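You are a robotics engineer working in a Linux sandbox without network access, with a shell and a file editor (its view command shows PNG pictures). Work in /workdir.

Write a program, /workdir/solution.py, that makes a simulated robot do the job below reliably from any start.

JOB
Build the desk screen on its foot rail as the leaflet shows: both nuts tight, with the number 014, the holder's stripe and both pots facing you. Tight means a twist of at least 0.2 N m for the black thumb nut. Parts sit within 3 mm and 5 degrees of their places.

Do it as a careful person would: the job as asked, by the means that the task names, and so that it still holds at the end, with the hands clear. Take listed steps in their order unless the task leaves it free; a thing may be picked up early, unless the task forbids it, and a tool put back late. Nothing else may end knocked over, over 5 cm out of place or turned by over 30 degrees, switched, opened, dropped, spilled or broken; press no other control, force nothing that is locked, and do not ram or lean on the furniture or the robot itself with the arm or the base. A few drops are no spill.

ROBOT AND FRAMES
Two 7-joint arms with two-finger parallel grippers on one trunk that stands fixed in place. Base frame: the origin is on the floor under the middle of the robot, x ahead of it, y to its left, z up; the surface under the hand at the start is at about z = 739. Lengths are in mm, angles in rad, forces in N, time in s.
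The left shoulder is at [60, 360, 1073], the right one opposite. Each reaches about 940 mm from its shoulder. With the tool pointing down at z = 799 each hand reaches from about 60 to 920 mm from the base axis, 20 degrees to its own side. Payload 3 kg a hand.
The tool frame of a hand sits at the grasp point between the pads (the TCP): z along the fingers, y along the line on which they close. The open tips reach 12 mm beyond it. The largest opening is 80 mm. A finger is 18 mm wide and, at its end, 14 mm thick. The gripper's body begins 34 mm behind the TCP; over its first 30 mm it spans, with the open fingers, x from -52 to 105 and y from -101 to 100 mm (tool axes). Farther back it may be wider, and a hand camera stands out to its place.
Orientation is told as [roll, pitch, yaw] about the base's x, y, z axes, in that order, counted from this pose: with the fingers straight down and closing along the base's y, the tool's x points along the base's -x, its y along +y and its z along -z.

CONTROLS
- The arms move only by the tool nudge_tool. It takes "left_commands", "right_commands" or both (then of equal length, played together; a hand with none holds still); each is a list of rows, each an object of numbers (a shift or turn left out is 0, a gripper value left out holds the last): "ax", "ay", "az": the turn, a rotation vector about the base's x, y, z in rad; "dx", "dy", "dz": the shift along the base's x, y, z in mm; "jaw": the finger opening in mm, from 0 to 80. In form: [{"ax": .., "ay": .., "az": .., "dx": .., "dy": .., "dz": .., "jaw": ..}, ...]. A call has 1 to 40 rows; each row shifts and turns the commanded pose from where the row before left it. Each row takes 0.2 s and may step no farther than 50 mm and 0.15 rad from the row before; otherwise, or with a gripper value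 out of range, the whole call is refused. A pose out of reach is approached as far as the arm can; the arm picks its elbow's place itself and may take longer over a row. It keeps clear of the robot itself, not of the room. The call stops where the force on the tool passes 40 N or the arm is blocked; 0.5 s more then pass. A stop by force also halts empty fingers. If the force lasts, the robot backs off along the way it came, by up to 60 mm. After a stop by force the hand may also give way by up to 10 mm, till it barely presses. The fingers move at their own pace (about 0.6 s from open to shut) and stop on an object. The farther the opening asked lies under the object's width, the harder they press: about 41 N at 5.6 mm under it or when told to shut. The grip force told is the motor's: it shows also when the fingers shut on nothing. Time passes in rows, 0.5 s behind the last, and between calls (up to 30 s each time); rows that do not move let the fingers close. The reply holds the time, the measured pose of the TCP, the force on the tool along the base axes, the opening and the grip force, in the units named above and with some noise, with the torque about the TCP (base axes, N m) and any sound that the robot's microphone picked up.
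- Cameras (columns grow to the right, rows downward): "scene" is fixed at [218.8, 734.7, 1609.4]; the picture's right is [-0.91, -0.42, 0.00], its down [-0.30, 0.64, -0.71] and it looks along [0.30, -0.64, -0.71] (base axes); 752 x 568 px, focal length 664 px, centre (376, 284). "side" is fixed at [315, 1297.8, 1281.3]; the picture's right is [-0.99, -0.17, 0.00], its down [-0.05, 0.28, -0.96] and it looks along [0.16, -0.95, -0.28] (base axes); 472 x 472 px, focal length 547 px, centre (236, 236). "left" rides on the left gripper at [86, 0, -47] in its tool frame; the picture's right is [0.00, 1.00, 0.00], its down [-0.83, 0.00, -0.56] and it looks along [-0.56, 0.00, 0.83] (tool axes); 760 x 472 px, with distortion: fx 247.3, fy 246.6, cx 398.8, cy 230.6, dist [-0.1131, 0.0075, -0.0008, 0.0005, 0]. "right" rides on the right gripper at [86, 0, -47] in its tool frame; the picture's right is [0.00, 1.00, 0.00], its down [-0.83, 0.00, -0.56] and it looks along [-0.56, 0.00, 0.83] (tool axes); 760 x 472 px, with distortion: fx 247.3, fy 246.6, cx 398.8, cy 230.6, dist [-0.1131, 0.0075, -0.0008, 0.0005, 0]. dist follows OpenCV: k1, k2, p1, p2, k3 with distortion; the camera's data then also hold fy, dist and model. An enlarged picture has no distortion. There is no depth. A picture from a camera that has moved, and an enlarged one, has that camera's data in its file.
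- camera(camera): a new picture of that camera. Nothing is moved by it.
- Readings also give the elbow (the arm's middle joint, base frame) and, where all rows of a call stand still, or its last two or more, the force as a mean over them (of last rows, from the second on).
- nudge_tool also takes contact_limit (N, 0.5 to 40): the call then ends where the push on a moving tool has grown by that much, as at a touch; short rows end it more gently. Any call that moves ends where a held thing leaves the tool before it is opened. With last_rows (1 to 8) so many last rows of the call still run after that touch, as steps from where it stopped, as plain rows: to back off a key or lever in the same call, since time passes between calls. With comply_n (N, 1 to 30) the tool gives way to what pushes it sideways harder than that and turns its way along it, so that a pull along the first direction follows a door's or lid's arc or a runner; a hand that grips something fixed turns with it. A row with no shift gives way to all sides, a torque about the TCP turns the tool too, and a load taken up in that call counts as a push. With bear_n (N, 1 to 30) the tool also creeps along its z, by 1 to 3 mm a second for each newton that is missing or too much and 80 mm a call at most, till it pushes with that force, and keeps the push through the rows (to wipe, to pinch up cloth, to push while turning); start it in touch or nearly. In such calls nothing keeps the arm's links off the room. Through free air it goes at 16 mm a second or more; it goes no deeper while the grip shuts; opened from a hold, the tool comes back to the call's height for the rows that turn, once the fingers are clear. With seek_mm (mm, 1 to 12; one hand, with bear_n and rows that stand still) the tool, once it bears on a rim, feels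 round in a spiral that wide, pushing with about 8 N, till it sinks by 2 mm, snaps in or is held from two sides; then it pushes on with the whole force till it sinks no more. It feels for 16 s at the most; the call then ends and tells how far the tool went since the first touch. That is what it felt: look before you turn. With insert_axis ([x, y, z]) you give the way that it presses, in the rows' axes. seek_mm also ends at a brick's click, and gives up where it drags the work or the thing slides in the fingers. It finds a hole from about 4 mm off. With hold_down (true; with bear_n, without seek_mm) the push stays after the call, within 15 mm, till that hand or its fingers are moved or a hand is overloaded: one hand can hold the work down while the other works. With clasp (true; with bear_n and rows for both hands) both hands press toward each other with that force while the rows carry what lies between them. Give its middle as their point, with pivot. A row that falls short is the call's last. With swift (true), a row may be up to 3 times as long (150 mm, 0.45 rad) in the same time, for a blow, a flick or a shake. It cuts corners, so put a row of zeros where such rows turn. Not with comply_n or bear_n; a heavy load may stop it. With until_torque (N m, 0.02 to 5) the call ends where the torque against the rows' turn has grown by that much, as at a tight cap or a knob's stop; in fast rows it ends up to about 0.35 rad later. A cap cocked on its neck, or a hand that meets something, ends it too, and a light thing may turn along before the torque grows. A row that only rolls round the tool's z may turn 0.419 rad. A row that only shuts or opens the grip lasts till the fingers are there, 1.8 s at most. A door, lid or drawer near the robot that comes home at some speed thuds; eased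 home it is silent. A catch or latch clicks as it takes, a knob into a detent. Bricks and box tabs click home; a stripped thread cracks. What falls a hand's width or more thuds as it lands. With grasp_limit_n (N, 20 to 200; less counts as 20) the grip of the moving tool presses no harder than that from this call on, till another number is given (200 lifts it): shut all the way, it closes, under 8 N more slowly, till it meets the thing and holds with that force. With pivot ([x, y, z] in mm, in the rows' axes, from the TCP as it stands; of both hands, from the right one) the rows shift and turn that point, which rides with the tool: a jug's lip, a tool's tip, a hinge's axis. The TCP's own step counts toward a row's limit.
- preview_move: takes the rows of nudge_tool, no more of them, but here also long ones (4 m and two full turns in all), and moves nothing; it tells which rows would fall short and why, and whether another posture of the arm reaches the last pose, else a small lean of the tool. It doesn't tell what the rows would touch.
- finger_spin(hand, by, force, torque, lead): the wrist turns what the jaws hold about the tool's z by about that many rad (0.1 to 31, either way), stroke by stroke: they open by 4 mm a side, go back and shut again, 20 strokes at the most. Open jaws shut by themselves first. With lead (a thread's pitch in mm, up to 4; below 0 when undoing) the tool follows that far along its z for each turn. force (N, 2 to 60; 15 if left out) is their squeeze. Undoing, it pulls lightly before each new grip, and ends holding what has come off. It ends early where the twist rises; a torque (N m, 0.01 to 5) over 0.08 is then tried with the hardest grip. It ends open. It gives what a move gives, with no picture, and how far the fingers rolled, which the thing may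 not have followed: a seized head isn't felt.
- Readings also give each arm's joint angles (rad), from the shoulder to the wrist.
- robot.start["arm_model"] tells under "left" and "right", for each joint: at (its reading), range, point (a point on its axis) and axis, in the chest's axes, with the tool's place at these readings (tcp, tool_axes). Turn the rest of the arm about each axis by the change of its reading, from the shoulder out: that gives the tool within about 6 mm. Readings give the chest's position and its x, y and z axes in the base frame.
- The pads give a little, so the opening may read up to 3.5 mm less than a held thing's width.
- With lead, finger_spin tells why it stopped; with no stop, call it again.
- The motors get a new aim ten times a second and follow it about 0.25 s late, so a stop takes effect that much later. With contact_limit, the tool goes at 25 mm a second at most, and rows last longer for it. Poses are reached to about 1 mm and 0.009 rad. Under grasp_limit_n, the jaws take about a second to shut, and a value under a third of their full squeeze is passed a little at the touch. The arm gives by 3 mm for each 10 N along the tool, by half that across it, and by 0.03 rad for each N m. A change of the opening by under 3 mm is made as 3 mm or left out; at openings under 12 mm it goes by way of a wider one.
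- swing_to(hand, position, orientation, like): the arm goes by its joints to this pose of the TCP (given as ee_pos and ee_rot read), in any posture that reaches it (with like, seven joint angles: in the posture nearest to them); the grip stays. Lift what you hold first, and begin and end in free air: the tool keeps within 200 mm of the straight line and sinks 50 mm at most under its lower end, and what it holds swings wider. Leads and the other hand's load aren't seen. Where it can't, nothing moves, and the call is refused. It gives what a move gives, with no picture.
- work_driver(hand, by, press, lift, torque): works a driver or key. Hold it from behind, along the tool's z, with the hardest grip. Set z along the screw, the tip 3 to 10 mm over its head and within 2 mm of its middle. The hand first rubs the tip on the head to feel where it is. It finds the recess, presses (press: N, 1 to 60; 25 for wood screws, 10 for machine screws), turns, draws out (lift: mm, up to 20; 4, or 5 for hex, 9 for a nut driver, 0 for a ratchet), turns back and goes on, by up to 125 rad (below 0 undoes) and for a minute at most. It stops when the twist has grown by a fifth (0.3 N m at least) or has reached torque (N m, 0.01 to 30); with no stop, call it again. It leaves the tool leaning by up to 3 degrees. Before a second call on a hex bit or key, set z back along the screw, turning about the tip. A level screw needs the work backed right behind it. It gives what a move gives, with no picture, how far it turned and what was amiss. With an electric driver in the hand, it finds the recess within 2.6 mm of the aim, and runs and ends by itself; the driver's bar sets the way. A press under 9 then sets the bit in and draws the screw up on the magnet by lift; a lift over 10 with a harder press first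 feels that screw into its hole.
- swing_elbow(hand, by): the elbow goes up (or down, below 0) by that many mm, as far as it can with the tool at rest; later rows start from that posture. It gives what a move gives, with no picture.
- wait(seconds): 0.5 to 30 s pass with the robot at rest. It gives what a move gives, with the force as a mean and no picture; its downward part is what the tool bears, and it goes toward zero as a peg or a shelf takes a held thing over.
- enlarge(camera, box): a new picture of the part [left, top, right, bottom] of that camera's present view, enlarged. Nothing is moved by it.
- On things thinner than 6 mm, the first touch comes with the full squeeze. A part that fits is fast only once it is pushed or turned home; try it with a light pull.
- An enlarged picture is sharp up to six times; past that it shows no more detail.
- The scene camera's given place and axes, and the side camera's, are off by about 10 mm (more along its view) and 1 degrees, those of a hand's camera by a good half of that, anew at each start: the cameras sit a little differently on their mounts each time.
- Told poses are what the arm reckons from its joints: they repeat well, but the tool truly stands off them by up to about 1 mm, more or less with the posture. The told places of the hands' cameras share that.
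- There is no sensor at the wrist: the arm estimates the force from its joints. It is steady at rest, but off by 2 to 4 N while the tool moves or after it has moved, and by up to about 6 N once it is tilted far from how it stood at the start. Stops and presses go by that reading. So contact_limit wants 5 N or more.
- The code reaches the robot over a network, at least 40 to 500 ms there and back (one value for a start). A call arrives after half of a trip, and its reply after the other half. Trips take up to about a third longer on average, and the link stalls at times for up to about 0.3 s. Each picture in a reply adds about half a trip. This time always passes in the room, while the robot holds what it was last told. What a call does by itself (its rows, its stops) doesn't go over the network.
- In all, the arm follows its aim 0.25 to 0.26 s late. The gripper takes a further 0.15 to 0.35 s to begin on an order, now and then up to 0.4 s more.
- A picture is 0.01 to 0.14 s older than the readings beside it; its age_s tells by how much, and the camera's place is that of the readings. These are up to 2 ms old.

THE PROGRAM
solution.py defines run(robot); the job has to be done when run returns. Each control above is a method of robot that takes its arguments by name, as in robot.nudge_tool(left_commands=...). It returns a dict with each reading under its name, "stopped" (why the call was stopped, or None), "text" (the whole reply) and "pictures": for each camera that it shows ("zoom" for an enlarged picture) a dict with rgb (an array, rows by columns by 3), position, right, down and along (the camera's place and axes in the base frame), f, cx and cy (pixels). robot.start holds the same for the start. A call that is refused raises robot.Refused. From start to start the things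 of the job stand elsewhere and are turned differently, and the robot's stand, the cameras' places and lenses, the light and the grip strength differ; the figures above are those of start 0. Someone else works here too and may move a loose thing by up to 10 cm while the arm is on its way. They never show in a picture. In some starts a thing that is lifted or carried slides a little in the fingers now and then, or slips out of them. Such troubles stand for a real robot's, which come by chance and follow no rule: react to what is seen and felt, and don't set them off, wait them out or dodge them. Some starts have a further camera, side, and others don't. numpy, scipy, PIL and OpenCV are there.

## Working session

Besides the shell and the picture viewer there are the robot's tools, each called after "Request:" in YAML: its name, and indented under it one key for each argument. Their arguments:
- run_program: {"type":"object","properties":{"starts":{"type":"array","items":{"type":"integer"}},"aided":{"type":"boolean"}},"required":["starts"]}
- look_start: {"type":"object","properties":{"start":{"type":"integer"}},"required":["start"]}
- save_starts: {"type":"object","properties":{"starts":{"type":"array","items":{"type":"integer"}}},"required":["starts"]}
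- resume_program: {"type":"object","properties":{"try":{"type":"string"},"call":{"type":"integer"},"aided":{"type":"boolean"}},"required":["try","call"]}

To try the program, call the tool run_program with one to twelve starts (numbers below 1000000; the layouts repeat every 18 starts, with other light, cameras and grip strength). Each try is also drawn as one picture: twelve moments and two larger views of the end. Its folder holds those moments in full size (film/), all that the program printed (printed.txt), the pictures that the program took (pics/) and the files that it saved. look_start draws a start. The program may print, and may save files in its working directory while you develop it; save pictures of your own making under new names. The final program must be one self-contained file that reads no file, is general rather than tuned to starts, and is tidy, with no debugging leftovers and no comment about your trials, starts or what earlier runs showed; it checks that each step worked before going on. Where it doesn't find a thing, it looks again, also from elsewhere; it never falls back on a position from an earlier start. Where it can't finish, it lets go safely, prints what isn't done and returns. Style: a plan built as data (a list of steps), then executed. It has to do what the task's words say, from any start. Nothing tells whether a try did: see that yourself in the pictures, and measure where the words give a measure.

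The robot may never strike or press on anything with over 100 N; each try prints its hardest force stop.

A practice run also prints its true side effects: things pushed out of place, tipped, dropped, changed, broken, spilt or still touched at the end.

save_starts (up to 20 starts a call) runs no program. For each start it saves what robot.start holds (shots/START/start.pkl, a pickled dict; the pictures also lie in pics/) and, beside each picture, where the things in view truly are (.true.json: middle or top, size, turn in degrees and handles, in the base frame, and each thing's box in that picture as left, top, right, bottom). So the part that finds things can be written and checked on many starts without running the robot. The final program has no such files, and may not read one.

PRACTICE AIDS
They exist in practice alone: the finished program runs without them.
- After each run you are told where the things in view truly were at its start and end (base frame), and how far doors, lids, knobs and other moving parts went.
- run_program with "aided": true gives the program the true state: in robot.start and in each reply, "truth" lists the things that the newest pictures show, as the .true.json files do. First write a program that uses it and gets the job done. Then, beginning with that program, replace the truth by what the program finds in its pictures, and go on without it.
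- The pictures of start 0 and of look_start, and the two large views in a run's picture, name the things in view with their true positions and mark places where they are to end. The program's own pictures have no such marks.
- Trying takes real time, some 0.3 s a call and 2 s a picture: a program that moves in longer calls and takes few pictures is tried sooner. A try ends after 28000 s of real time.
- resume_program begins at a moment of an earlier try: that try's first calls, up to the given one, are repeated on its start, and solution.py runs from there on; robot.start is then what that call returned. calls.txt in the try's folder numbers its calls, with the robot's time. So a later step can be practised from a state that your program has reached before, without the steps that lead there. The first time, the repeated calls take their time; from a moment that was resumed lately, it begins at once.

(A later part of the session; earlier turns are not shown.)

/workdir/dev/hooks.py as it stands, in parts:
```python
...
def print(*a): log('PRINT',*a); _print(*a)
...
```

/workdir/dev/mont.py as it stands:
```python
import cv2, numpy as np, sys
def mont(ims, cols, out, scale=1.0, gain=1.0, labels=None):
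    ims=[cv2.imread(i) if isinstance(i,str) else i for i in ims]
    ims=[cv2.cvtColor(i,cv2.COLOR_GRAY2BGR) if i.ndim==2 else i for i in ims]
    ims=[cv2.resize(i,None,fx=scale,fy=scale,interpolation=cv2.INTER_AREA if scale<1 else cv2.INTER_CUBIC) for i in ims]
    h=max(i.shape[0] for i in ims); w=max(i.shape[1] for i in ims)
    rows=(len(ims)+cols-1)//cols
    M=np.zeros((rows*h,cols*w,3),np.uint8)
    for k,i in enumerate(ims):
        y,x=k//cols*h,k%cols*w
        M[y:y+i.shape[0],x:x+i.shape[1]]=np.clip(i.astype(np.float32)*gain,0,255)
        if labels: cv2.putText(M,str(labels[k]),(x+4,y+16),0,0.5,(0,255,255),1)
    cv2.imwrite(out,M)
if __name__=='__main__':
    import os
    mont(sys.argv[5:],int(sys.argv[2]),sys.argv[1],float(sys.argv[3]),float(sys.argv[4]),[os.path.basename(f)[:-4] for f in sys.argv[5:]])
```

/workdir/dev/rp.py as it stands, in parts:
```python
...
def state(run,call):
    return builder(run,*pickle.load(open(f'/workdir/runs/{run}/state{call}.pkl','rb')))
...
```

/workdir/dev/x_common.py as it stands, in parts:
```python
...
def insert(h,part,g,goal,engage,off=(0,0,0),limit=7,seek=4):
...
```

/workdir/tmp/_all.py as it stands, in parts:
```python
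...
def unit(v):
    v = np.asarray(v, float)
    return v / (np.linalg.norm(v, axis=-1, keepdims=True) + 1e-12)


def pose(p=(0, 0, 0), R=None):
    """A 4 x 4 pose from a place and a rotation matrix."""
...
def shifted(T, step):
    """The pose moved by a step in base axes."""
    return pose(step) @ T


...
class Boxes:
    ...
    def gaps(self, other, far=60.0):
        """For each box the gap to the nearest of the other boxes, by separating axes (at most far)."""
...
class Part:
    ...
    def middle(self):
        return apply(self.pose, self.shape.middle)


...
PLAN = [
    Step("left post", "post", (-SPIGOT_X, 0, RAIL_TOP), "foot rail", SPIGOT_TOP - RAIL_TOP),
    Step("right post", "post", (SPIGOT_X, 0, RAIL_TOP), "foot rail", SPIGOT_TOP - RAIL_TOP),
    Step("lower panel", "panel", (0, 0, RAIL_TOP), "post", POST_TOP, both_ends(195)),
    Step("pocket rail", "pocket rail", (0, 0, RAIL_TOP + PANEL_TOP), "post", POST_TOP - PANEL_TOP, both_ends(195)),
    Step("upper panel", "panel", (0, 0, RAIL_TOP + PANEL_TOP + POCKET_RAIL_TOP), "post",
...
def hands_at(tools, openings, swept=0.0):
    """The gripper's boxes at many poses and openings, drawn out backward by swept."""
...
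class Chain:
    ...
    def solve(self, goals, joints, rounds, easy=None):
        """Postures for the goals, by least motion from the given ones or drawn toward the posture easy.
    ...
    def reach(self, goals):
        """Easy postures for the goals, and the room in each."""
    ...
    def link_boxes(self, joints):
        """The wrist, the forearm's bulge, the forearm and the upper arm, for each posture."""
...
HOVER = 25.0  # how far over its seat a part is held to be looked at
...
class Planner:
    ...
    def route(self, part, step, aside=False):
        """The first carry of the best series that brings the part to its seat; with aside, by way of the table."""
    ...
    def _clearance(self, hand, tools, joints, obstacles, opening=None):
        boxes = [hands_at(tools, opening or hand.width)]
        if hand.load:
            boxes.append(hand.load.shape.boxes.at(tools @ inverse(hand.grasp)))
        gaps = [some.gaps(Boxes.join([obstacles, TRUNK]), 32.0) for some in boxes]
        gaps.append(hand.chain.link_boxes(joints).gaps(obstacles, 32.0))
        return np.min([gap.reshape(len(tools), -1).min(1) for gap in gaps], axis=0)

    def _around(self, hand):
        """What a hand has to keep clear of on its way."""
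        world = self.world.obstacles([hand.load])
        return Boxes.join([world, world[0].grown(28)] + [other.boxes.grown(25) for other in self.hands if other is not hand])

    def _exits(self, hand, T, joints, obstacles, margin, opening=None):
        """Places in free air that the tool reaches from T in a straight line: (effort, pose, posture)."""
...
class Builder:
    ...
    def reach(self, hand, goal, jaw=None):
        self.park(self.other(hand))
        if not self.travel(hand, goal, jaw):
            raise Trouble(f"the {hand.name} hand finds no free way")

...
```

```bash
cd /workdir; dev/lg 027_start23 "study holder" 22 "bring\|swing\|MOVE" 330; grep "survey" runs/027_start23/log.txt | sed 's/  */ /g' | cut -c1-250 | tail -4
```

```text
[344 c199] study holder merit 0.64 [-0.6 0.7 -0.8 -2.4 -0.6 0. ] low 0.7 err(-0.3 -0.1 1.1|-0 0) o013
[344 c199] CARRY holder: holder from [608. 113. 768.] right w25.2 tilt 7>0 at [0. 0. 15.] cost 9.7 to [596. -237.] up [0. 0. 1.]
[363 c209] search merit 0.78 n 713 [0.6 0.1 -0.3 0.4 -1.1 0.3] sd [0.1 0. 0.2 2.8 2.2 0.8] err(0.2 -0.2 0.7|-0 0)
[371 c213] picked w 25.1 F [-1.4 0.6 0.3] o014
[373 c214] right  7 (right hand): the held thing left the tool; the commanded pose is now the F [-1.9 0.7 2.6] M [-20. -110. 90.] w 0.0 heard: thud
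[373 c214] PRINT lower panel: the holder has slipped out of the fingers
[408 c241] survey o015 size 1.060 table 741.8 [True, True] tol:45[408 160] pol:49[562 -439] nut:63[502 -166] nut:63[378 -301] cup:43[800 -363] cay:33[672 -317] pal:65[527 589] pal:61[538 515] hor!20 ti4:36[319 329] ti0:33[326 260] ti1:24[333 196] pod:46[688 -67] tid:57[326 259] hot:36[354 20]
[438 c250] study panel merit 0.58 [-0.2 0.8 0. 0. -0. 0.7] low 8.5 err(0.2 -0.0 -0.3|0 0) o016
[438 c250] CARRY lower panel: panel from [537. 516. 801.] left w12.8 tilt 0>0 at [0. 0. 85.] cost 3.3 SEAT
[450 c256] search merit 0.63 n 389 [0.9 -0.2 0.3 0.6 -0.5 -0.9] sd [2.3 0.1 0.4 1.7 2.5 0.8] err(1.1 -0.1 -0.0|0 0)
[457 c260] picked w 12.8 F [-0.7 -1. -1.8] o017
[486 c279] search merit 0.62 n 781 [0.1 -0.5 0.2 -0. -0.2 0.8] sd [0.3 0.1 0.1 2.2 0.7 0.6] err(-0.3 -1.8 0.3|0 0)
[486 c279] sight off 0.7 err(-0.3 -1.8 0.3|0 0) shifts [0.1 0. 0. ] [-1.6 -0.6 -0.2] [0.3 -1.3 0.9] o018
[497 c288] search merit 0.71 n 186 [-0.1 0.3 0. 3.3 3.9 -0.9] sd [4. 0.2 0.6 2.9 6.9 1.7] ERR(-0.3 -0.9 32.3|0 0)
[497 c288] search merit 0.65 n 185 [-0. 0.3 0.1 4.2 4.2 -1.1] sd [4. 0.2 0.6 2.9 7.1 1.8] err(0.4 -1.1 0.5|0 1)
[497 c288] hangs_back 0.1 o019
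[510 c291] left  6 touch c F [0.4 0.4 0.5] M [-240. -40. -20.] w 12.8 
[510 c291] slide_in True [-0.2 -0. 1. -2. -5.7 0.2]
[538 c309] study pocket rail merit 0.54 [0.4 -0.8 -0. -0. -0. 1.1] low -0.0 err(0.6 -0.4 -0.3|0 0) o020
[538 c309] CARRY pocket rail: pocket rail from [562. -438. 758.] right w12.7 tilt 0>0 at [0. 0. 23.] cost 3.4 SEAT
[548 c314] search merit 0.62 n 262 [0.1 -0. 0.2 0.5 -0. 0.3] sd [1. 0.1 0.4 2.9 2.8 0.8] err(0.5 -0.3 -0.2|0 0)
[554 c318] picked w 12.8 F [-0.1 0.3 -1.6] o021
[1980 c986] survey o066 size 1.060 table 741.8 [True, True] cup:45[ 800 -362] cay:25[ 670 -315] hor!18 ti4:40[319 328] ti0:28[326 260] ti1:24[333 196] pod:46[688 -67] tid:53[326 259] hot:35[354 21]
[2014 c1005] survey o067 size 1.060 table 741.8 [True, True] cup:45[ 800 -363] cay:23[ 670 -315] hor!19 ti4:36[319 328] ti0:28[326 260] ti1:25[333 196] pod:47[688 -67] tid:55[326 259] hot:35[354 21]
[2044 c1024] survey o068 size 1.060 table 741.8 [True, True] cup:45[ 800 -363] cay:24[ 670 -315] hor!17 ti4:39[319 328] ti0:27[326 260] ti1:23[333 196] pod:49[688 -67] tid:57[326 260] hot:34[354 21]
[2076 c1043] survey o069 size 1.060 table 741.8 [True, True] cup:44[ 800 -363] cay:23[ 670 -316] hor!19 ti4:39[319 328] ti0:33[326 260] ti1:25[333 196] pod:47[688 -67] tid:51[326 260] hot:35[354 21]
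```

```bash
cd /workdir; python3 dev/mont.py tmp/m.jpg 1 0.7 1 runs/027_start23/o015*.jpg; cat dev/src/35_*; python3 - <<'E'
import pickle
for n in ('015','066'):
    d=pickle.load(open(f'/workdir/runs/027_start23/o{n}_survey.pkl','rb'))
    print([[ (t.get('centre'),t.get('yaw'),t.get('tilt'),t.get('foot_top_z')) for t in v['truth'] if 'blue number' in t['name']] for v in d['views']])
E
```

```text
# ---------------------------------------------------------------- finding things on the table

AREA = np.array([(200.0, -720.0), (1060.0, 720.0)])  # the corners of what the hands can reach
CELL = 3.0
CELLS = ((AREA[1] - AREA[0]) / CELL).astype(int)


def thinned(rows, most):
    return rows[np.linspace(0, len(rows) - 1, min(most, len(rows))).astype(int)]


def cells_of(points):
    """The numbers of the table's cells under the points, as a pair of index arrays."""
    return tuple(np.moveaxis(np.clip((points[..., :2] - AREA[0]) / CELL, 0, CELLS - 1).round().astype(np.int32), -1, 0))


def footprint(boxes):
    """Which cells lie under the boxes."""
    under = np.zeros(CELLS, np.uint8)
    for corners in boxes.corners():
        cv2.fillConvexPoly(under, cv2.convexHull(np.column_stack(cells_of(corners)[::-1])), 1)
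    return under > 0


class Survey:
    """Views of the table from many places, with the colour and the edges that each shows."""

    BINS = 8

    def __init__(self, views, table, greys=None):
        """greys: the table top's log colour for each hand's camera, where the views show too little of it."""
        self.views, self.table = views, table
        own = [self._grey(view) if greys is None else greys[view.hand] for view in views]
        self.greys = greys or [np.median([grey for grey, view in zip(own, views) if view.hand == k], 0) for k in (0, 1)]
        self.tones = [np.log(view.smooth + 4) - grey for view, grey in zip(views, own)]
        self.labels = [self._labels(tones, round(55 * view.f / (view.eye[2] - table))) for view, tones in zip(views, self.tones)]
        self.open = [np.ones(labels.shape, bool) for labels in self.labels]
        self.clouds = {}

    def cover(self, boxes, colours=COLOURS):
        """Takes the pixels that show a known thing of those colours out of further searches."""
        for view, labels, still_open in zip(self.views, self.labels, self.open):
            shade = np.zeros(labels.shape, np.uint8)
            for pixels in view.project(boxes.grown(2).corners())[0]:
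                cv2.fillConvexPoly(shade, cv2.convexHull(np.clip(pixels, -5000, 5000).round().astype(np.int32)), 1)
            still_open &= (shade == 0) | ((labels > WOOD) & ~np.isin(labels, colours))
        self.clouds = {}
        vars(self).pop("lines", None)

    def _grey(self, view):
        grid = np.mgrid[450:800:10, -500:400:10, self.table:self.table + 1].reshape(3, -1).T
        pixels, depth = view.project(grid)
        u, v = pixels[view.shows(pixels, depth)].astype(int).T
        return np.log(np.median(view.smooth[v, u] if len(u) > 50 else view.smooth.reshape(-1, 3), axis=0) + 4)

    @staticmethod
    def _labels(tones, span):
        red, green, blue = np.moveaxis(tones, -1, 0)
        light = tones.max(-1)
        around = cv2.morphologyEx(np.minimum(light, 0.3), cv2.MORPH_CLOSE, np.ones((span, span), np.uint8))
        tests = [(red - green < -0.33) & (blue < green), red - green > 0.42, (blue - green > 0.25) & (blue - red > 0.3),
                 (light - around < -0.55) & (light < -0.55) & (blue - red > -0.3), blue - red < -0.2]
        return np.select(tests, [GREEN, ORANGE, BLUE, BLACK, WOOD], GREY).astype(np.uint8)

    @staticmethod
    def _segments(view):
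        grey = np.clip(70 * np.log(view.smooth[..., 2] + 12) - 150, 0, 255).astype(np.uint8)
        found = cv2.createLineSegmentDetector(quant=0.6).detect(grey)[0]
        return np.reshape([] if found is None else found, (-1, 2, 2))

    @cached_property
    def segments(self):
        return [self._segments(view) for view in self.views]

    @cached_property
    def ridges(self):
        return [self._ridges(view) for view in self.views]

    def _ridges(self, view):
        """For each of some directions, a blurred map of the edges that run that way."""
        du, dv = (cv2.Sobel(view.smooth, -1, *order, scale=0.175) for order in ((1, 0), (0, 1)))
        double = (dv * dv - du * du).sum(-1) - 2j * (du * dv).sum(-1)
        step = np.sqrt(np.abs(double)) / (view.smooth.mean(-1) + 25)
        strength = np.clip((step - cv2.blur(step, (7, 7)) * 0.8) / 0.05, 0, 1)
        angle = np.angle(double)
        maps = [strength * (np.cos(angle - 2 * np.pi * k / self.BINS) > 0.82) for k in range(self.BINS)]
        maps = [cv2.dilate((255 * m).astype(np.uint8), np.ones((3, 3), np.uint8)) for m in maps]
        return np.array([cv2.GaussianBlur(m, (0, 0), 1.1) for m in maps])

    def _locate(self, k, points):
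        """The points' pixel numbers in view k, which of them are open to its sight, and their rays' slopes."""
        view = self.views[k]
        R, (width, height) = view.camera[:3, :3].T, view.size
        x, y, z = (R @ points.reshape(-1, 3).T - (R @ view.eye)[:, None]).astype(np.float32).reshape(3, *points.shape[:-1])
        x, y = x / np.maximum(z, 1), y / np.maximum(z, 1)
        u, v = ((float(view.f) * slope + float(centre + 0.5)).astype(np.int32) for slope, centre in zip((x, y), view.centre))
        inside = (z > 20) & (u > 2) & (u < width - 2) & (v > 2) & (v < height - 2)
        index = (v * width + u) * inside
        return index, inside & self.open[k].take(index), x, y

    def _label_at(self, k, points):
        index, inside, _, _ = self._locate(k, points)
        return self.labels[k].take(index), inside

    def _ridge_at(self, k, points, along):
        """How plainly view k shows edges at the points that run that way, and which points it takes in."""
        index, inside, x, y = self._locate(k, points)
        a, b, c = (self.views[k].camera[:3, :3].T @ along.reshape(-1, 3).T).astype(np.float32).reshape(3, *along.shape[:-1])
        way = np.rint(np.arctan2(b - c * y, a - c * x) * (self.BINS / np.pi)).astype(np.int32) % self.BINS
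        return self.ridges[k].take(way * self.labels[k].size + index) * inside / np.float32(255), inside

    @cached_property
    def lines(self):
        """The upright, the level and the sloping edges in space (n, 2 ends, 3) that several views bear out."""
        ends = []
        for view, found, still_open in zip(self.views, self.segments, self.open):
            u, v = np.clip(found.mean(1), 0, view.size - 1).astype(int).T
            length = np.linalg.norm(found[:, 0] - found[:, 1], axis=1) * still_open[v, u]
            ends.append(view.rays(found[np.argsort(-length)[:min(160, (length > 30).sum())]]))
        lines, sources = [], []
        for (m, a, rays), (n, b, other) in itertools.combinations(zip(itertools.count(0, 160), self.views, ends), 2):
            planes = unit(np.cross(other[:, 0], other[:, 1]))
            depth = planes @ (b.eye - a.eye) / (rays @ planes.T + 1e-9)
            points = a.eye + depth.transpose(0, 2, 1)[..., None] * rays[:, None]
            good = ((points > (*AREA[0], self.table - 15)) & (points < (*AREA[1], self.table + 300))).all((2, 3))
            i, j = np.nonzero(good & (np.abs(unit(np.cross(rays[:, 0], rays[:, 1])) @ planes.T) < 0.985))
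            span = other[j, 1] - other[j, 0]
            share = ((unit(points[i, j] - b.eye) - other[j, :1]) * span[:, None]).sum(-1) / (span ** 2).sum(1)[:, None]
            overlap = np.ptp(np.clip(share, 0, 1), axis=1) > 0.4 * np.maximum(1, np.ptp(share, axis=1))
            lines.append(points[i, j][overlap])
            sources.append(np.c_[m + i, n + j][overlap])
        lines, sources = np.concatenate(lines), np.concatenate(sources)
        steep = np.abs(unit(lines[:, 1] - lines[:, 0])[:, 2])
        upright, level = steep > 0.99, (steep < 0.25) & (lines[..., 2].max(1) < self.table + 125)
        level &= np.linalg.norm(lines[:, 1] - lines[:, 0], axis=1) > 65
        lines[upright] = lines[upright].mean(1, keepdims=True) * (1, 1, 0) + np.outer((0, POST_TOP), Z) + self.table * Z
        return [self._borne_out(lines[which], sources[which], most)
                for which, most in ((upright, 40), (level, 300), (abs(steep - 0.85) < 0.1, 80))]

    def _borne_out(self, lines, sources, most):
        """The best of the lines, no two alike and only a few from each segment in a picture."""
        span = lines[:, 1:] - lines[:, :1]
        points = lines[:, :1] + np.linspace(0.06, 0.94, 10)[:, None] * span
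        shown, inside = np.mean([self._ridge_at(k, points, unit(span)) for k in range(len(self.views))], -1).transpose(1, 0, 2)
        order = np.argsort(-(shown ** 2).sum(0) / (inside.sum(0) + 2) * np.linalg.norm(span[:, 0], axis=1) ** 0.3)
        lines, sources, kept, uses = lines[order], sources[order], [], np.zeros(160 * len(self.views))
        while len(lines) and len(kept) < most:
            kept.append(lines[0])
            length, way = np.linalg.norm(lines[0, 1] - lines[0, 0]), unit(lines[0, 1] - lines[0, 0])
            offset = lines - lines[0].mean(0)
            alike = (np.linalg.norm(np.cross(offset, way), axis=-1) < 6).all(1) & (np.abs(offset.mean(1) @ way) < length / 2)
            uses[sources[alike]] += 1
            rest = ~alike & (uses[sources] < 3).all(1)
            lines, sources = lines[rest], sources[rest]
        return np.reshape(kept, (-1, 2, 3))

    def plan(self, images, height):
        """Each view's image as it falls on the level plane at that height over the table, in cells."""
        flat = []
        for view, image in zip(self.views, images):
            lens = np.array([(view.f, 0, view.centre[0]), (0, view.f, view.centre[1]), (0, 0, 1)])
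            cells = np.column_stack([CELL * Y, CELL * X, (*AREA[0], self.table + height) - view.eye])
            flat.append(cv2.warpPerspective(image, lens @ view.camera[:3, :3].T @ cells, CELLS[::-1],
                                            flags=cv2.INTER_NEAREST | cv2.WARP_INVERSE_MAP))
        return np.array(flat)

    def bare_table(self, movable):
        """Which cells show the bare table top, or lie under the movable boxes."""
        marks = [(((np.ptp(tones, axis=-1) < 0.17) & (tones.mean(-1) > -0.4)).astype(np.uint8) + 1) * shown
                 for tones, shown in zip(self.tones, self.open)]
        flat = self.plan(marks, 0)
        return ndimage.binary_closing(((flat == 2).sum(0) > (flat == 1).sum(0)) | footprint(movable.grown(8)))

    def cloud(self, colour):
        """The points over the table that have that colour in most views, and the number of each one's clump."""
        if colour not in self.clouds:
            marks = [((labels == colour).astype(np.uint8) + 1) * shown for labels, shown in zip(self.labels, self.open)]
            heights, layers = np.arange(4, 80, CELL), []
            for height in heights:
                flat = self.plan(marks, height)
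                layers.append((flat == 2).sum(0) >= 0.55 * (flat > 0).sum(0) + 0.8)
            clumps = ndimage.label(np.stack(layers, -1), np.ones((3, 3, 3)))[0]
            index = np.argwhere(clumps)
            self.clouds[colour] = index * CELL + (*AREA[0], self.table + heights[0]), clumps[tuple(index.T)]
        return self.clouds[colour]

    def clumps(self, colour):
        points, numbers = self.cloud(colour)
        return [points[numbers == k] for k in np.nonzero(np.bincount(numbers) > 8)[0]]

    def likeness(self, shape, poses):
        """A quick score of many poses of a shape, by the edges and the colours that face the cameras."""
        edges, faces = shape.edges[shape.edges[:, 12] >= 0], thinned(shape.faces, 40)
        lengthwise = np.abs(edges[:, 3 + shape.boxes.half[0].argmax()]) > 0.9
        edges = np.concatenate([thinned(edges[lengthwise], 36), thinned(edges[~lengthwise], 30)])
        points, along = transformed(poses, edges[:, :3]), transformed(poses, edges[:, 3:6], False)
        spots, sums = transformed(poses, faces[:, :3]), np.zeros((4, len(poses)))
        for k, view in enumerate(self.views):
            eye = np.einsum("hi,hij->hj", view.eye - poses[:, :3, 3], poses[:, :3, :3])

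            def facing(rows, first):
                return eye @ rows[:, first:first + 3].T > (rows[:, :3] * rows[:, first:first + 3]).sum(1)
            ridge, inside = self._ridge_at(k, points, along)
            inside &= facing(edges, 6) | facing(edges, 9)
            label, shown = self._label_at(k, spots)
            weight = (shown & facing(faces, 3)) * faces[:, 7]
            sums += (ridge * inside).sum(1), inside.sum(1), ((label == faces[:, 6]) * weight).sum(1), weight.sum(1)
        return sums[0] / (sums[1] + 60) * sums[2] / (sums[3] + 10) * np.where(poses[:, 2, 2] > 0.8, 1, 0.88)

    def colour_match(self, shape, T, others):
        """The share of the shape's faces in sight that have their colour, as a mean over its colours."""
        points, normals = apply(T, shape.faces[:, :3]), shape.faces[:, 3:6] @ T[:3, :3].T
        colours, sums = shape.faces[:, 6].astype(int), np.zeros((2, len(COLOURS)))
        for k, view in enumerate(self.views):
            label, seen = self._label_at(k, points)
            slant = (unit(view.eye - points) * normals).sum(1)
            seen &= slant > 0.15
            seen[seen] = ~(shape.hides(apply(inverse(T), view.eye), shape.faces[seen, :3]) | others.hide(view.eye, points[seen]))
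            np.add.at(sums.T, colours, np.c_[label == colours, np.ones(len(label))] * (seen * slant)[:, None])
        weight = sums[1] / (sums[1] + 2)
        return (sums[0] / (sums[1] + 1e-6)) @ weight / (weight.sum() + 1e-6)
[[([680.0, 93.0, 753.0], -51.0, 50, [734.0, 772.0])], [([680.0, 93.0, 753.0], -51.0, 50, [734.0, 772.0])], [([680.0, 93.0, 753.0], -51.0, 50, [734.0, 772.0])], [([680.0, 93.0, 753.0], -51.0, 50, [734.0, 772.0])], [([680.0, 93.0, 753.0], -51.0, 50, [734.0, 772.0])], [([680.0, 93.0, 753.0], -51.0, 50, [734.0, 772.0])], [([680.0, 93.0, 753.0], -51.0, 50, [734.0, 772.0])], [([680.0, 93.0, 753.0], -51.0, 50, [734.0, 772.0])], [([680.0, 93.0, 753.0], -51.0, 50, [734.0, 772.0])], [([680.0, 93.0, 753.0], -51.0, 50, [734.0, 772.0])], [([680.0, 93.0, 753.0], -51.0, 50, [734.0, 772.0])], [([680.0, 93.0, 753.0], -51.0, 50, [734.0, 772.0])]]
[[([680.0, 93.0, 753.0], -51.0, 50, [734.0, 772.0])], [([680.0, 93.0, 753.0], -51.0, 50, [734.0, 772.0])], [([680.0, 93.0, 753.0], -51.0, 50, [734.0, 772.0])], [([680.0, 93.0, 753.0], -51.0, 50, [734.0, 772.0])], [([680.0, 93.0, 753.0], -51.0, 50, [734.0, 772.0])], [([680.0, 93.0, 753.0], -51.0, 50, [734.0, 772.0])], [([680.0, 93.0, 753.0], -51.0, 50, [734.0, 772.0])], [([680.0, 93.0, 753.0], -51.0, 50, [734.0, 772.0])], [([680.0, 93.0, 753.0], -51.0, 50, [734.0, 772.0])], [([680.0, 93.0, 753.0], -51.0, 50, [734.0, 772.0])], [([680.0, 93.0, 753.0], -51.0, 50, [734.0, 772.0])], [([680.0, 93.0, 753.0], -51.0, 50, [734.0, 772.0])]]
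```

View /workdir/tmp/m.jpg

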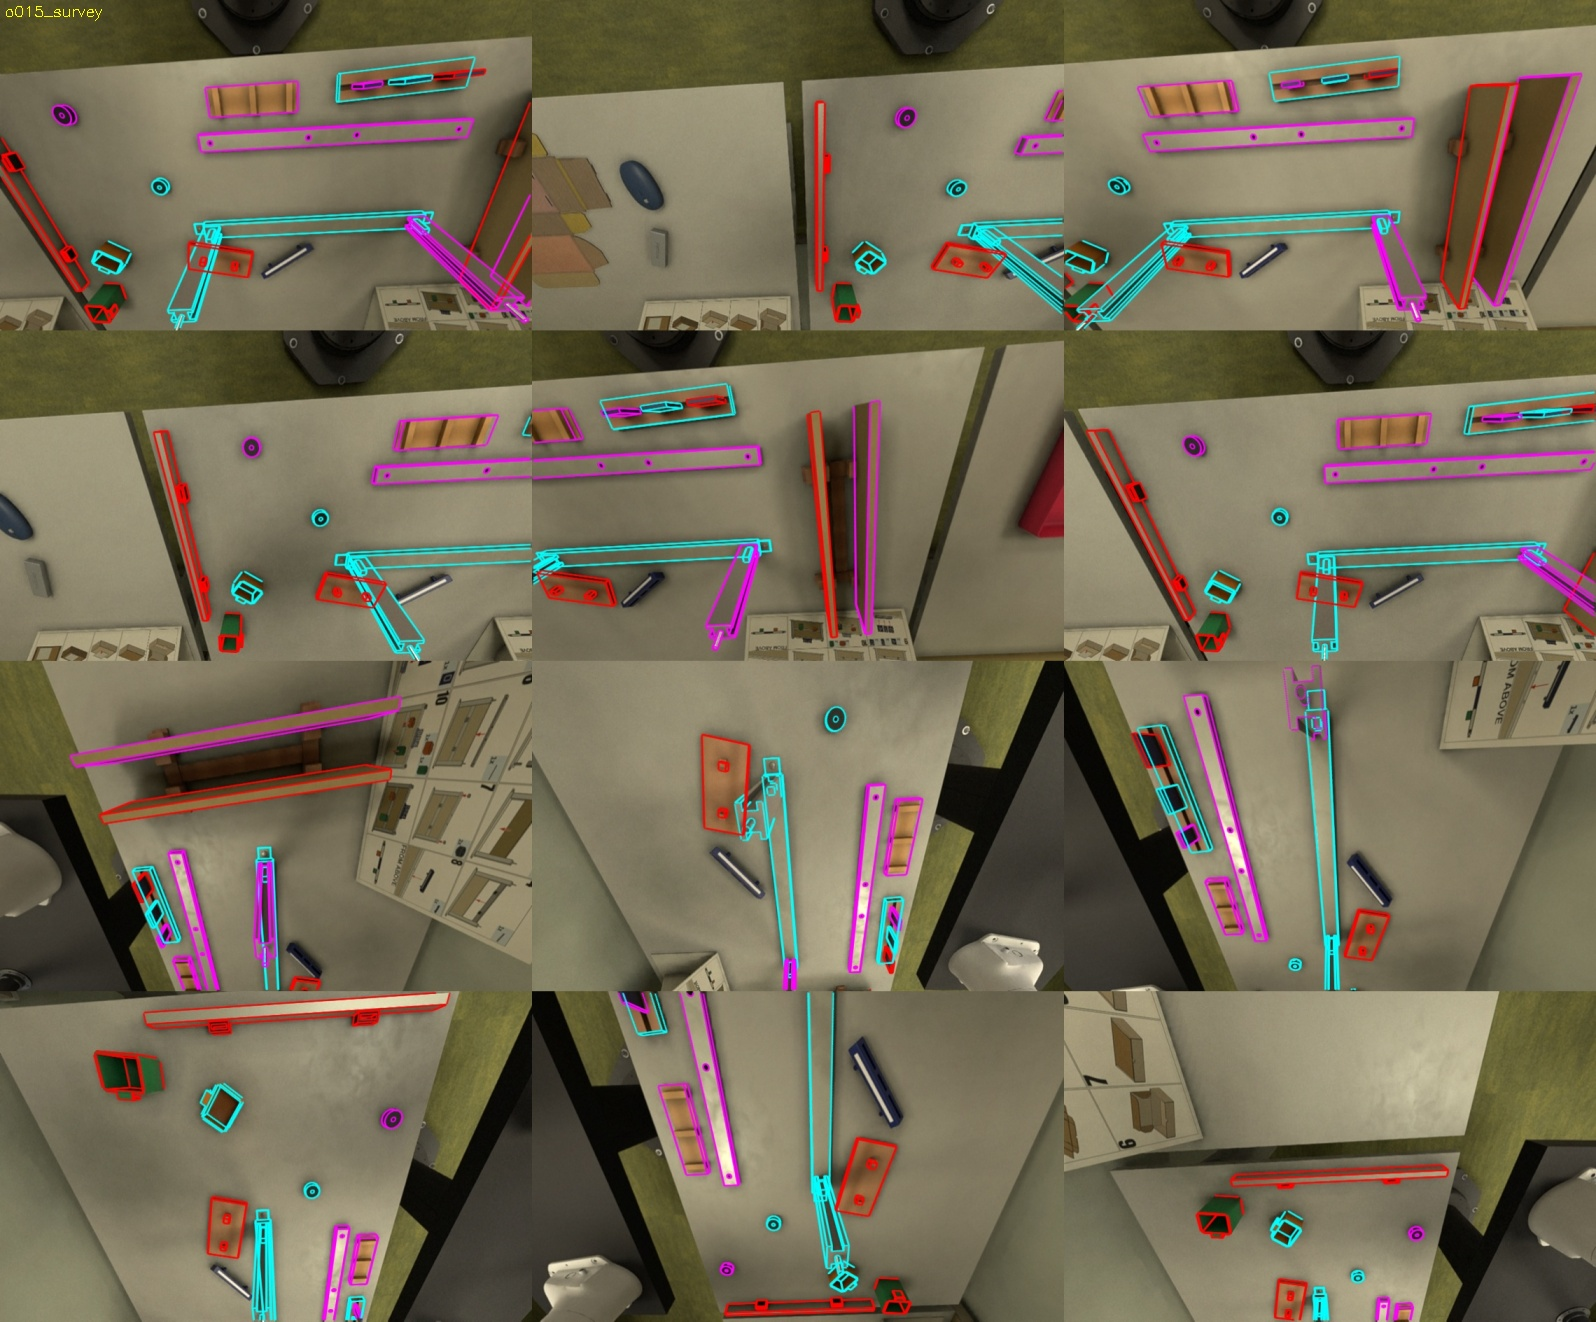

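```bash
cd /workdir/dev; cat > /tmp/t.py <<'E'
import sys; sys.path.insert(0,'/workdir/dev')
from rp import *
np.set_printoptions(precision=2,suppress=True,linewidth=200)
b=state('027_start28',44); p=b.planner; hand=b.hands[0]; ob=p._around(hand); T=hand.aim
print(hand.joints,T[:3,3],T[:3,2],len(ob.half))
inward=unit((hand.chain.shoulder - T[:3, 3]) * (1, 1, 0))
for way in np.unique(unit([Z, 2 * Z + inward, -T[:3, 2], Z + 2 * inward]).round(1), axis=0):
    tools=np.array([shifted(T,l*way) for l in np.arange(0,241,20)])
    q,room=hand.chain.solve(tools,np.tile(hand.joints,(len(tools),1)),10)
    print(way,room,p._clearance(hand,tools,q,ob).round())
for nm,bx in (('hand',hands_at(T[None],hand.width)),('load',hand.load.boxes),('links',hand.chain.link_boxes(hand.joints[None]))):
    g=np.array([bx.gaps(ob[k:k+1],32.).min() for k in range(len(ob.half))]); print(nm,g.min(),g.argmin(),ob.middle[g.argmin()])
c=p.route(hand.load,PLAN[0]); goal=c.goal@pose((0,0,PLAN[0].depth*b.world.size+HOVER))@hand.grasp
(q,),(room,)=hand.chain.reach(goal[None]); print(goal[:3,3],q,room,[len(p._exits(hand,goal,q,ob,m)) for m in (30,18,8)],[len(p._exits(hand,T,hand.joints,ob,m)) for m in (30,18,8)])
E
python3 /tmp/t.py; cat lib.py | head -20; cat build.sh ed.py
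```

```text
[ 0.97  0.77  0.02  1.23 -0.04  0.75  0.08] [ 515.2 -325.6 1000.1] [ 0.22 -0.31 -0.92] 51
[-0.5  0.7  0.4] [0.68 0.79 0.89 0.98 1.06 1.14 1.2  1.19 1.15 1.09 1.03 0.97 0.92] [ 2. -0.  7. 14. 21. 28. 32. 32. 32. 32. 32. 32. 32.]
[-0.2  0.3  0.9] [0.68 0.71 0.74 0.77 0.78 0.8  0.81 0.82 0.82 0.83 0.82 0.82 0.8 ] [  2.  -7.  -7.  -7.  -8.  -8. -11. -14. -14. -13. -12. -12. -12.]
[-0.2  0.4  0.9] [0.68 0.72 0.76 0.8  0.83 0.85 0.87 0.89 0.9  0.91 0.92 0.92 0.91] [ 2. -6. -4. -2. -1.  1. -3. -1.  1.  4.  6.  8. 10.]
[0. 0. 1.] [ 0.68  0.66  0.63  0.6   0.56  0.51  0.45  0.38  0.29  0.16 -0.08 -1.   -1.  ] [  2. -12. -16. -20. -20. -29. -34. -35. -36. -36. -36. -36. -36.]
hand 2.1653618012288973 43 [ 399.85 -479.98 1227.3 ]
load 16.744164662914855 36 [780.     0.   704.64]
links 4.5126306249248955 48 [ 260.09 -390.91 1384.52]
[ 669.91  240.87 1034.98] [ 0.05  0.24  0.05  1.87  0.44  1.05 -1.74] 1.1666743983887664 [26, 29, 29] [0, 0, 0]
import glob, json, os, sys, time, pickle
_src=''.join(open(f).read()+'\n\n' for f in sorted(glob.glob('/workdir/dev/src/*.py')))
open('/workdir/tmp/_all.py','w').write(_src)
exec(compile(_src,'/workdir/tmp/_all.py','exec'))
from mont import mont
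np.set_printoptions(precision=2,suppress=True,linewidth=170)
def loadpic(f):
    d=json.load(open(f[:-4]+'.json')); d={k:(np.array(v) if isinstance(v,list) else v) for k,v in d.items()}
    d['rgb']=cv2.imread(f)[...,::-1].copy(); return d
def told(d):
    A=np.column_stack([d['right'],d['down'],d['along']]); u,_,vt=np.linalg.svd(A); return pose(d['position'],u@vt)
def draw(view, items, gain=1.5, others=None, zoom=1):
    im=np.clip(view.rgb[...,::-1]*float(gain),0,255).astype(np.uint8).copy()
    if zoom!=1: im=cv2.resize(im,None,fx=zoom,fy=zoom,interpolation=cv2.INTER_CUBIC)
    for k,(shape,T) in enumerate(items):
        p,_,seen=shape.outline(apply(inverse(T),view.eye),shape.edges)
        P=apply(T,p[seen])
        if others is not None: P=P[~others.hide(view.eye,P)]
        px,d=view.project(P); ok=view.shows(px,d)
        col=[(0,0,255),(255,0,255),(255,255,0),(0,255,0),(255,80,0)][k%5]
#!/bin/bash
# build.sh [extra files appended]
cd /workdir/dev; python3 - "$@" <<'P'
import glob,sys
parts=[open(f).read().strip('\n') for f in sorted(glob.glob('src/*.py'))+sys.argv[1:]]
open('/workdir/solution.py','w').write('\n\n\n'.join(parts)+'\n')
P
python3 -c "import ast;ast.parse(open('/workdir/solution.py').read())"; wc -l /workdir/solution.py
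def sub(f,a,b,n=1):
    import glob
    f=f if '/' in f or f.endswith('.py') else glob.glob(f'/workdir/dev/src/{f}*')[0]
    s=open(f).read(); assert s.count(a)>=1,(f,a); assert n!=1 or s.count(a)==1,('many',f,a); open(f,'w').write(s.replace(a,b))
def span(f,a,z,b):
    """replace from the start of a up to the start of z (z None: end)"""
    import glob
    f=f if '/' in f or f.endswith('.py') else glob.glob(f'/workdir/dev/src/{f}*')[0]
    s=open(f).read(); assert s.count(a)==1,(f,a,s.count(a)); i=s.index(a); j=len(s) if z is None else s.index(z,i+1); open(f,'w').write(s[:i]+b+s[j:])
```

```bash
cd /workdir; python3 - <<'E'
import json,glob
for k in range(18):
    seen={}
    for f in glob.glob(f'shots/{k}/pics/*.true.json')+glob.glob(f'shots/{k}/*.true.json'):
        d=json.load(open(f)); d=d if isinstance(d,list) else d.get('things',d)
        for t in d:
            if 'foot_top_z' in t and t['foot_top_z'][1]>1000 and 'centre' in t and abs(t['centre'][1])<1300 and -600<t['centre'][0]<1200: seen[t['name']]=(t['centre'],t['size'],t['foot_top_z'][1])
    print(k,seen)
E
ls shots/0 shots/0/pics; python3 dev/mont.py tmp/m.jpg 5 0.5 1.2 $(for k in $(seq 0 17); do ls shots/$k/pics/*scene.png; done)
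```

```text
0 {'grooved post': ([644.0, -410.0, 871.0], [34.0, 25.0, 263.0], 1002.0)}
1 {'grooved post': ([750.0, -389.0, 881.0], [32.0, 24.0, 251.0], 1006.0)}
2 {}
3 {'grooved post': ([744.0, 39.0, 869.0], [35.0, 26.0, 267.0], 1003.0)}
4 {}
5 {'grooved post': ([480.0, -280.0, 874.0], [34.0, 26.0, 264.0], 1005.0)}
6 {'desk screen leaflet': ([871.0, 262.0, 883.0], [435.0, 200.0, 275.0], 1020.0)}
7 {}
8 {}
9 {}
10 {}
11 {}
12 {}
13 {'desk screen leaflet': ([789.0, 544.0, 880.0], [436.0, 200.0, 275.0], 1017.0)}
14 {}
15 {}
16 {}
17 {}
shots/0:
pics
start.pkl

shots/0/pics:
000_left.json
000_left.png
000_left.true.json
000_right.json
000_right.png
000_right.true.json
000_scene.json
000_scene.png
000_scene.true.json
000_side.json
000_side.png
000_side.true.json
```

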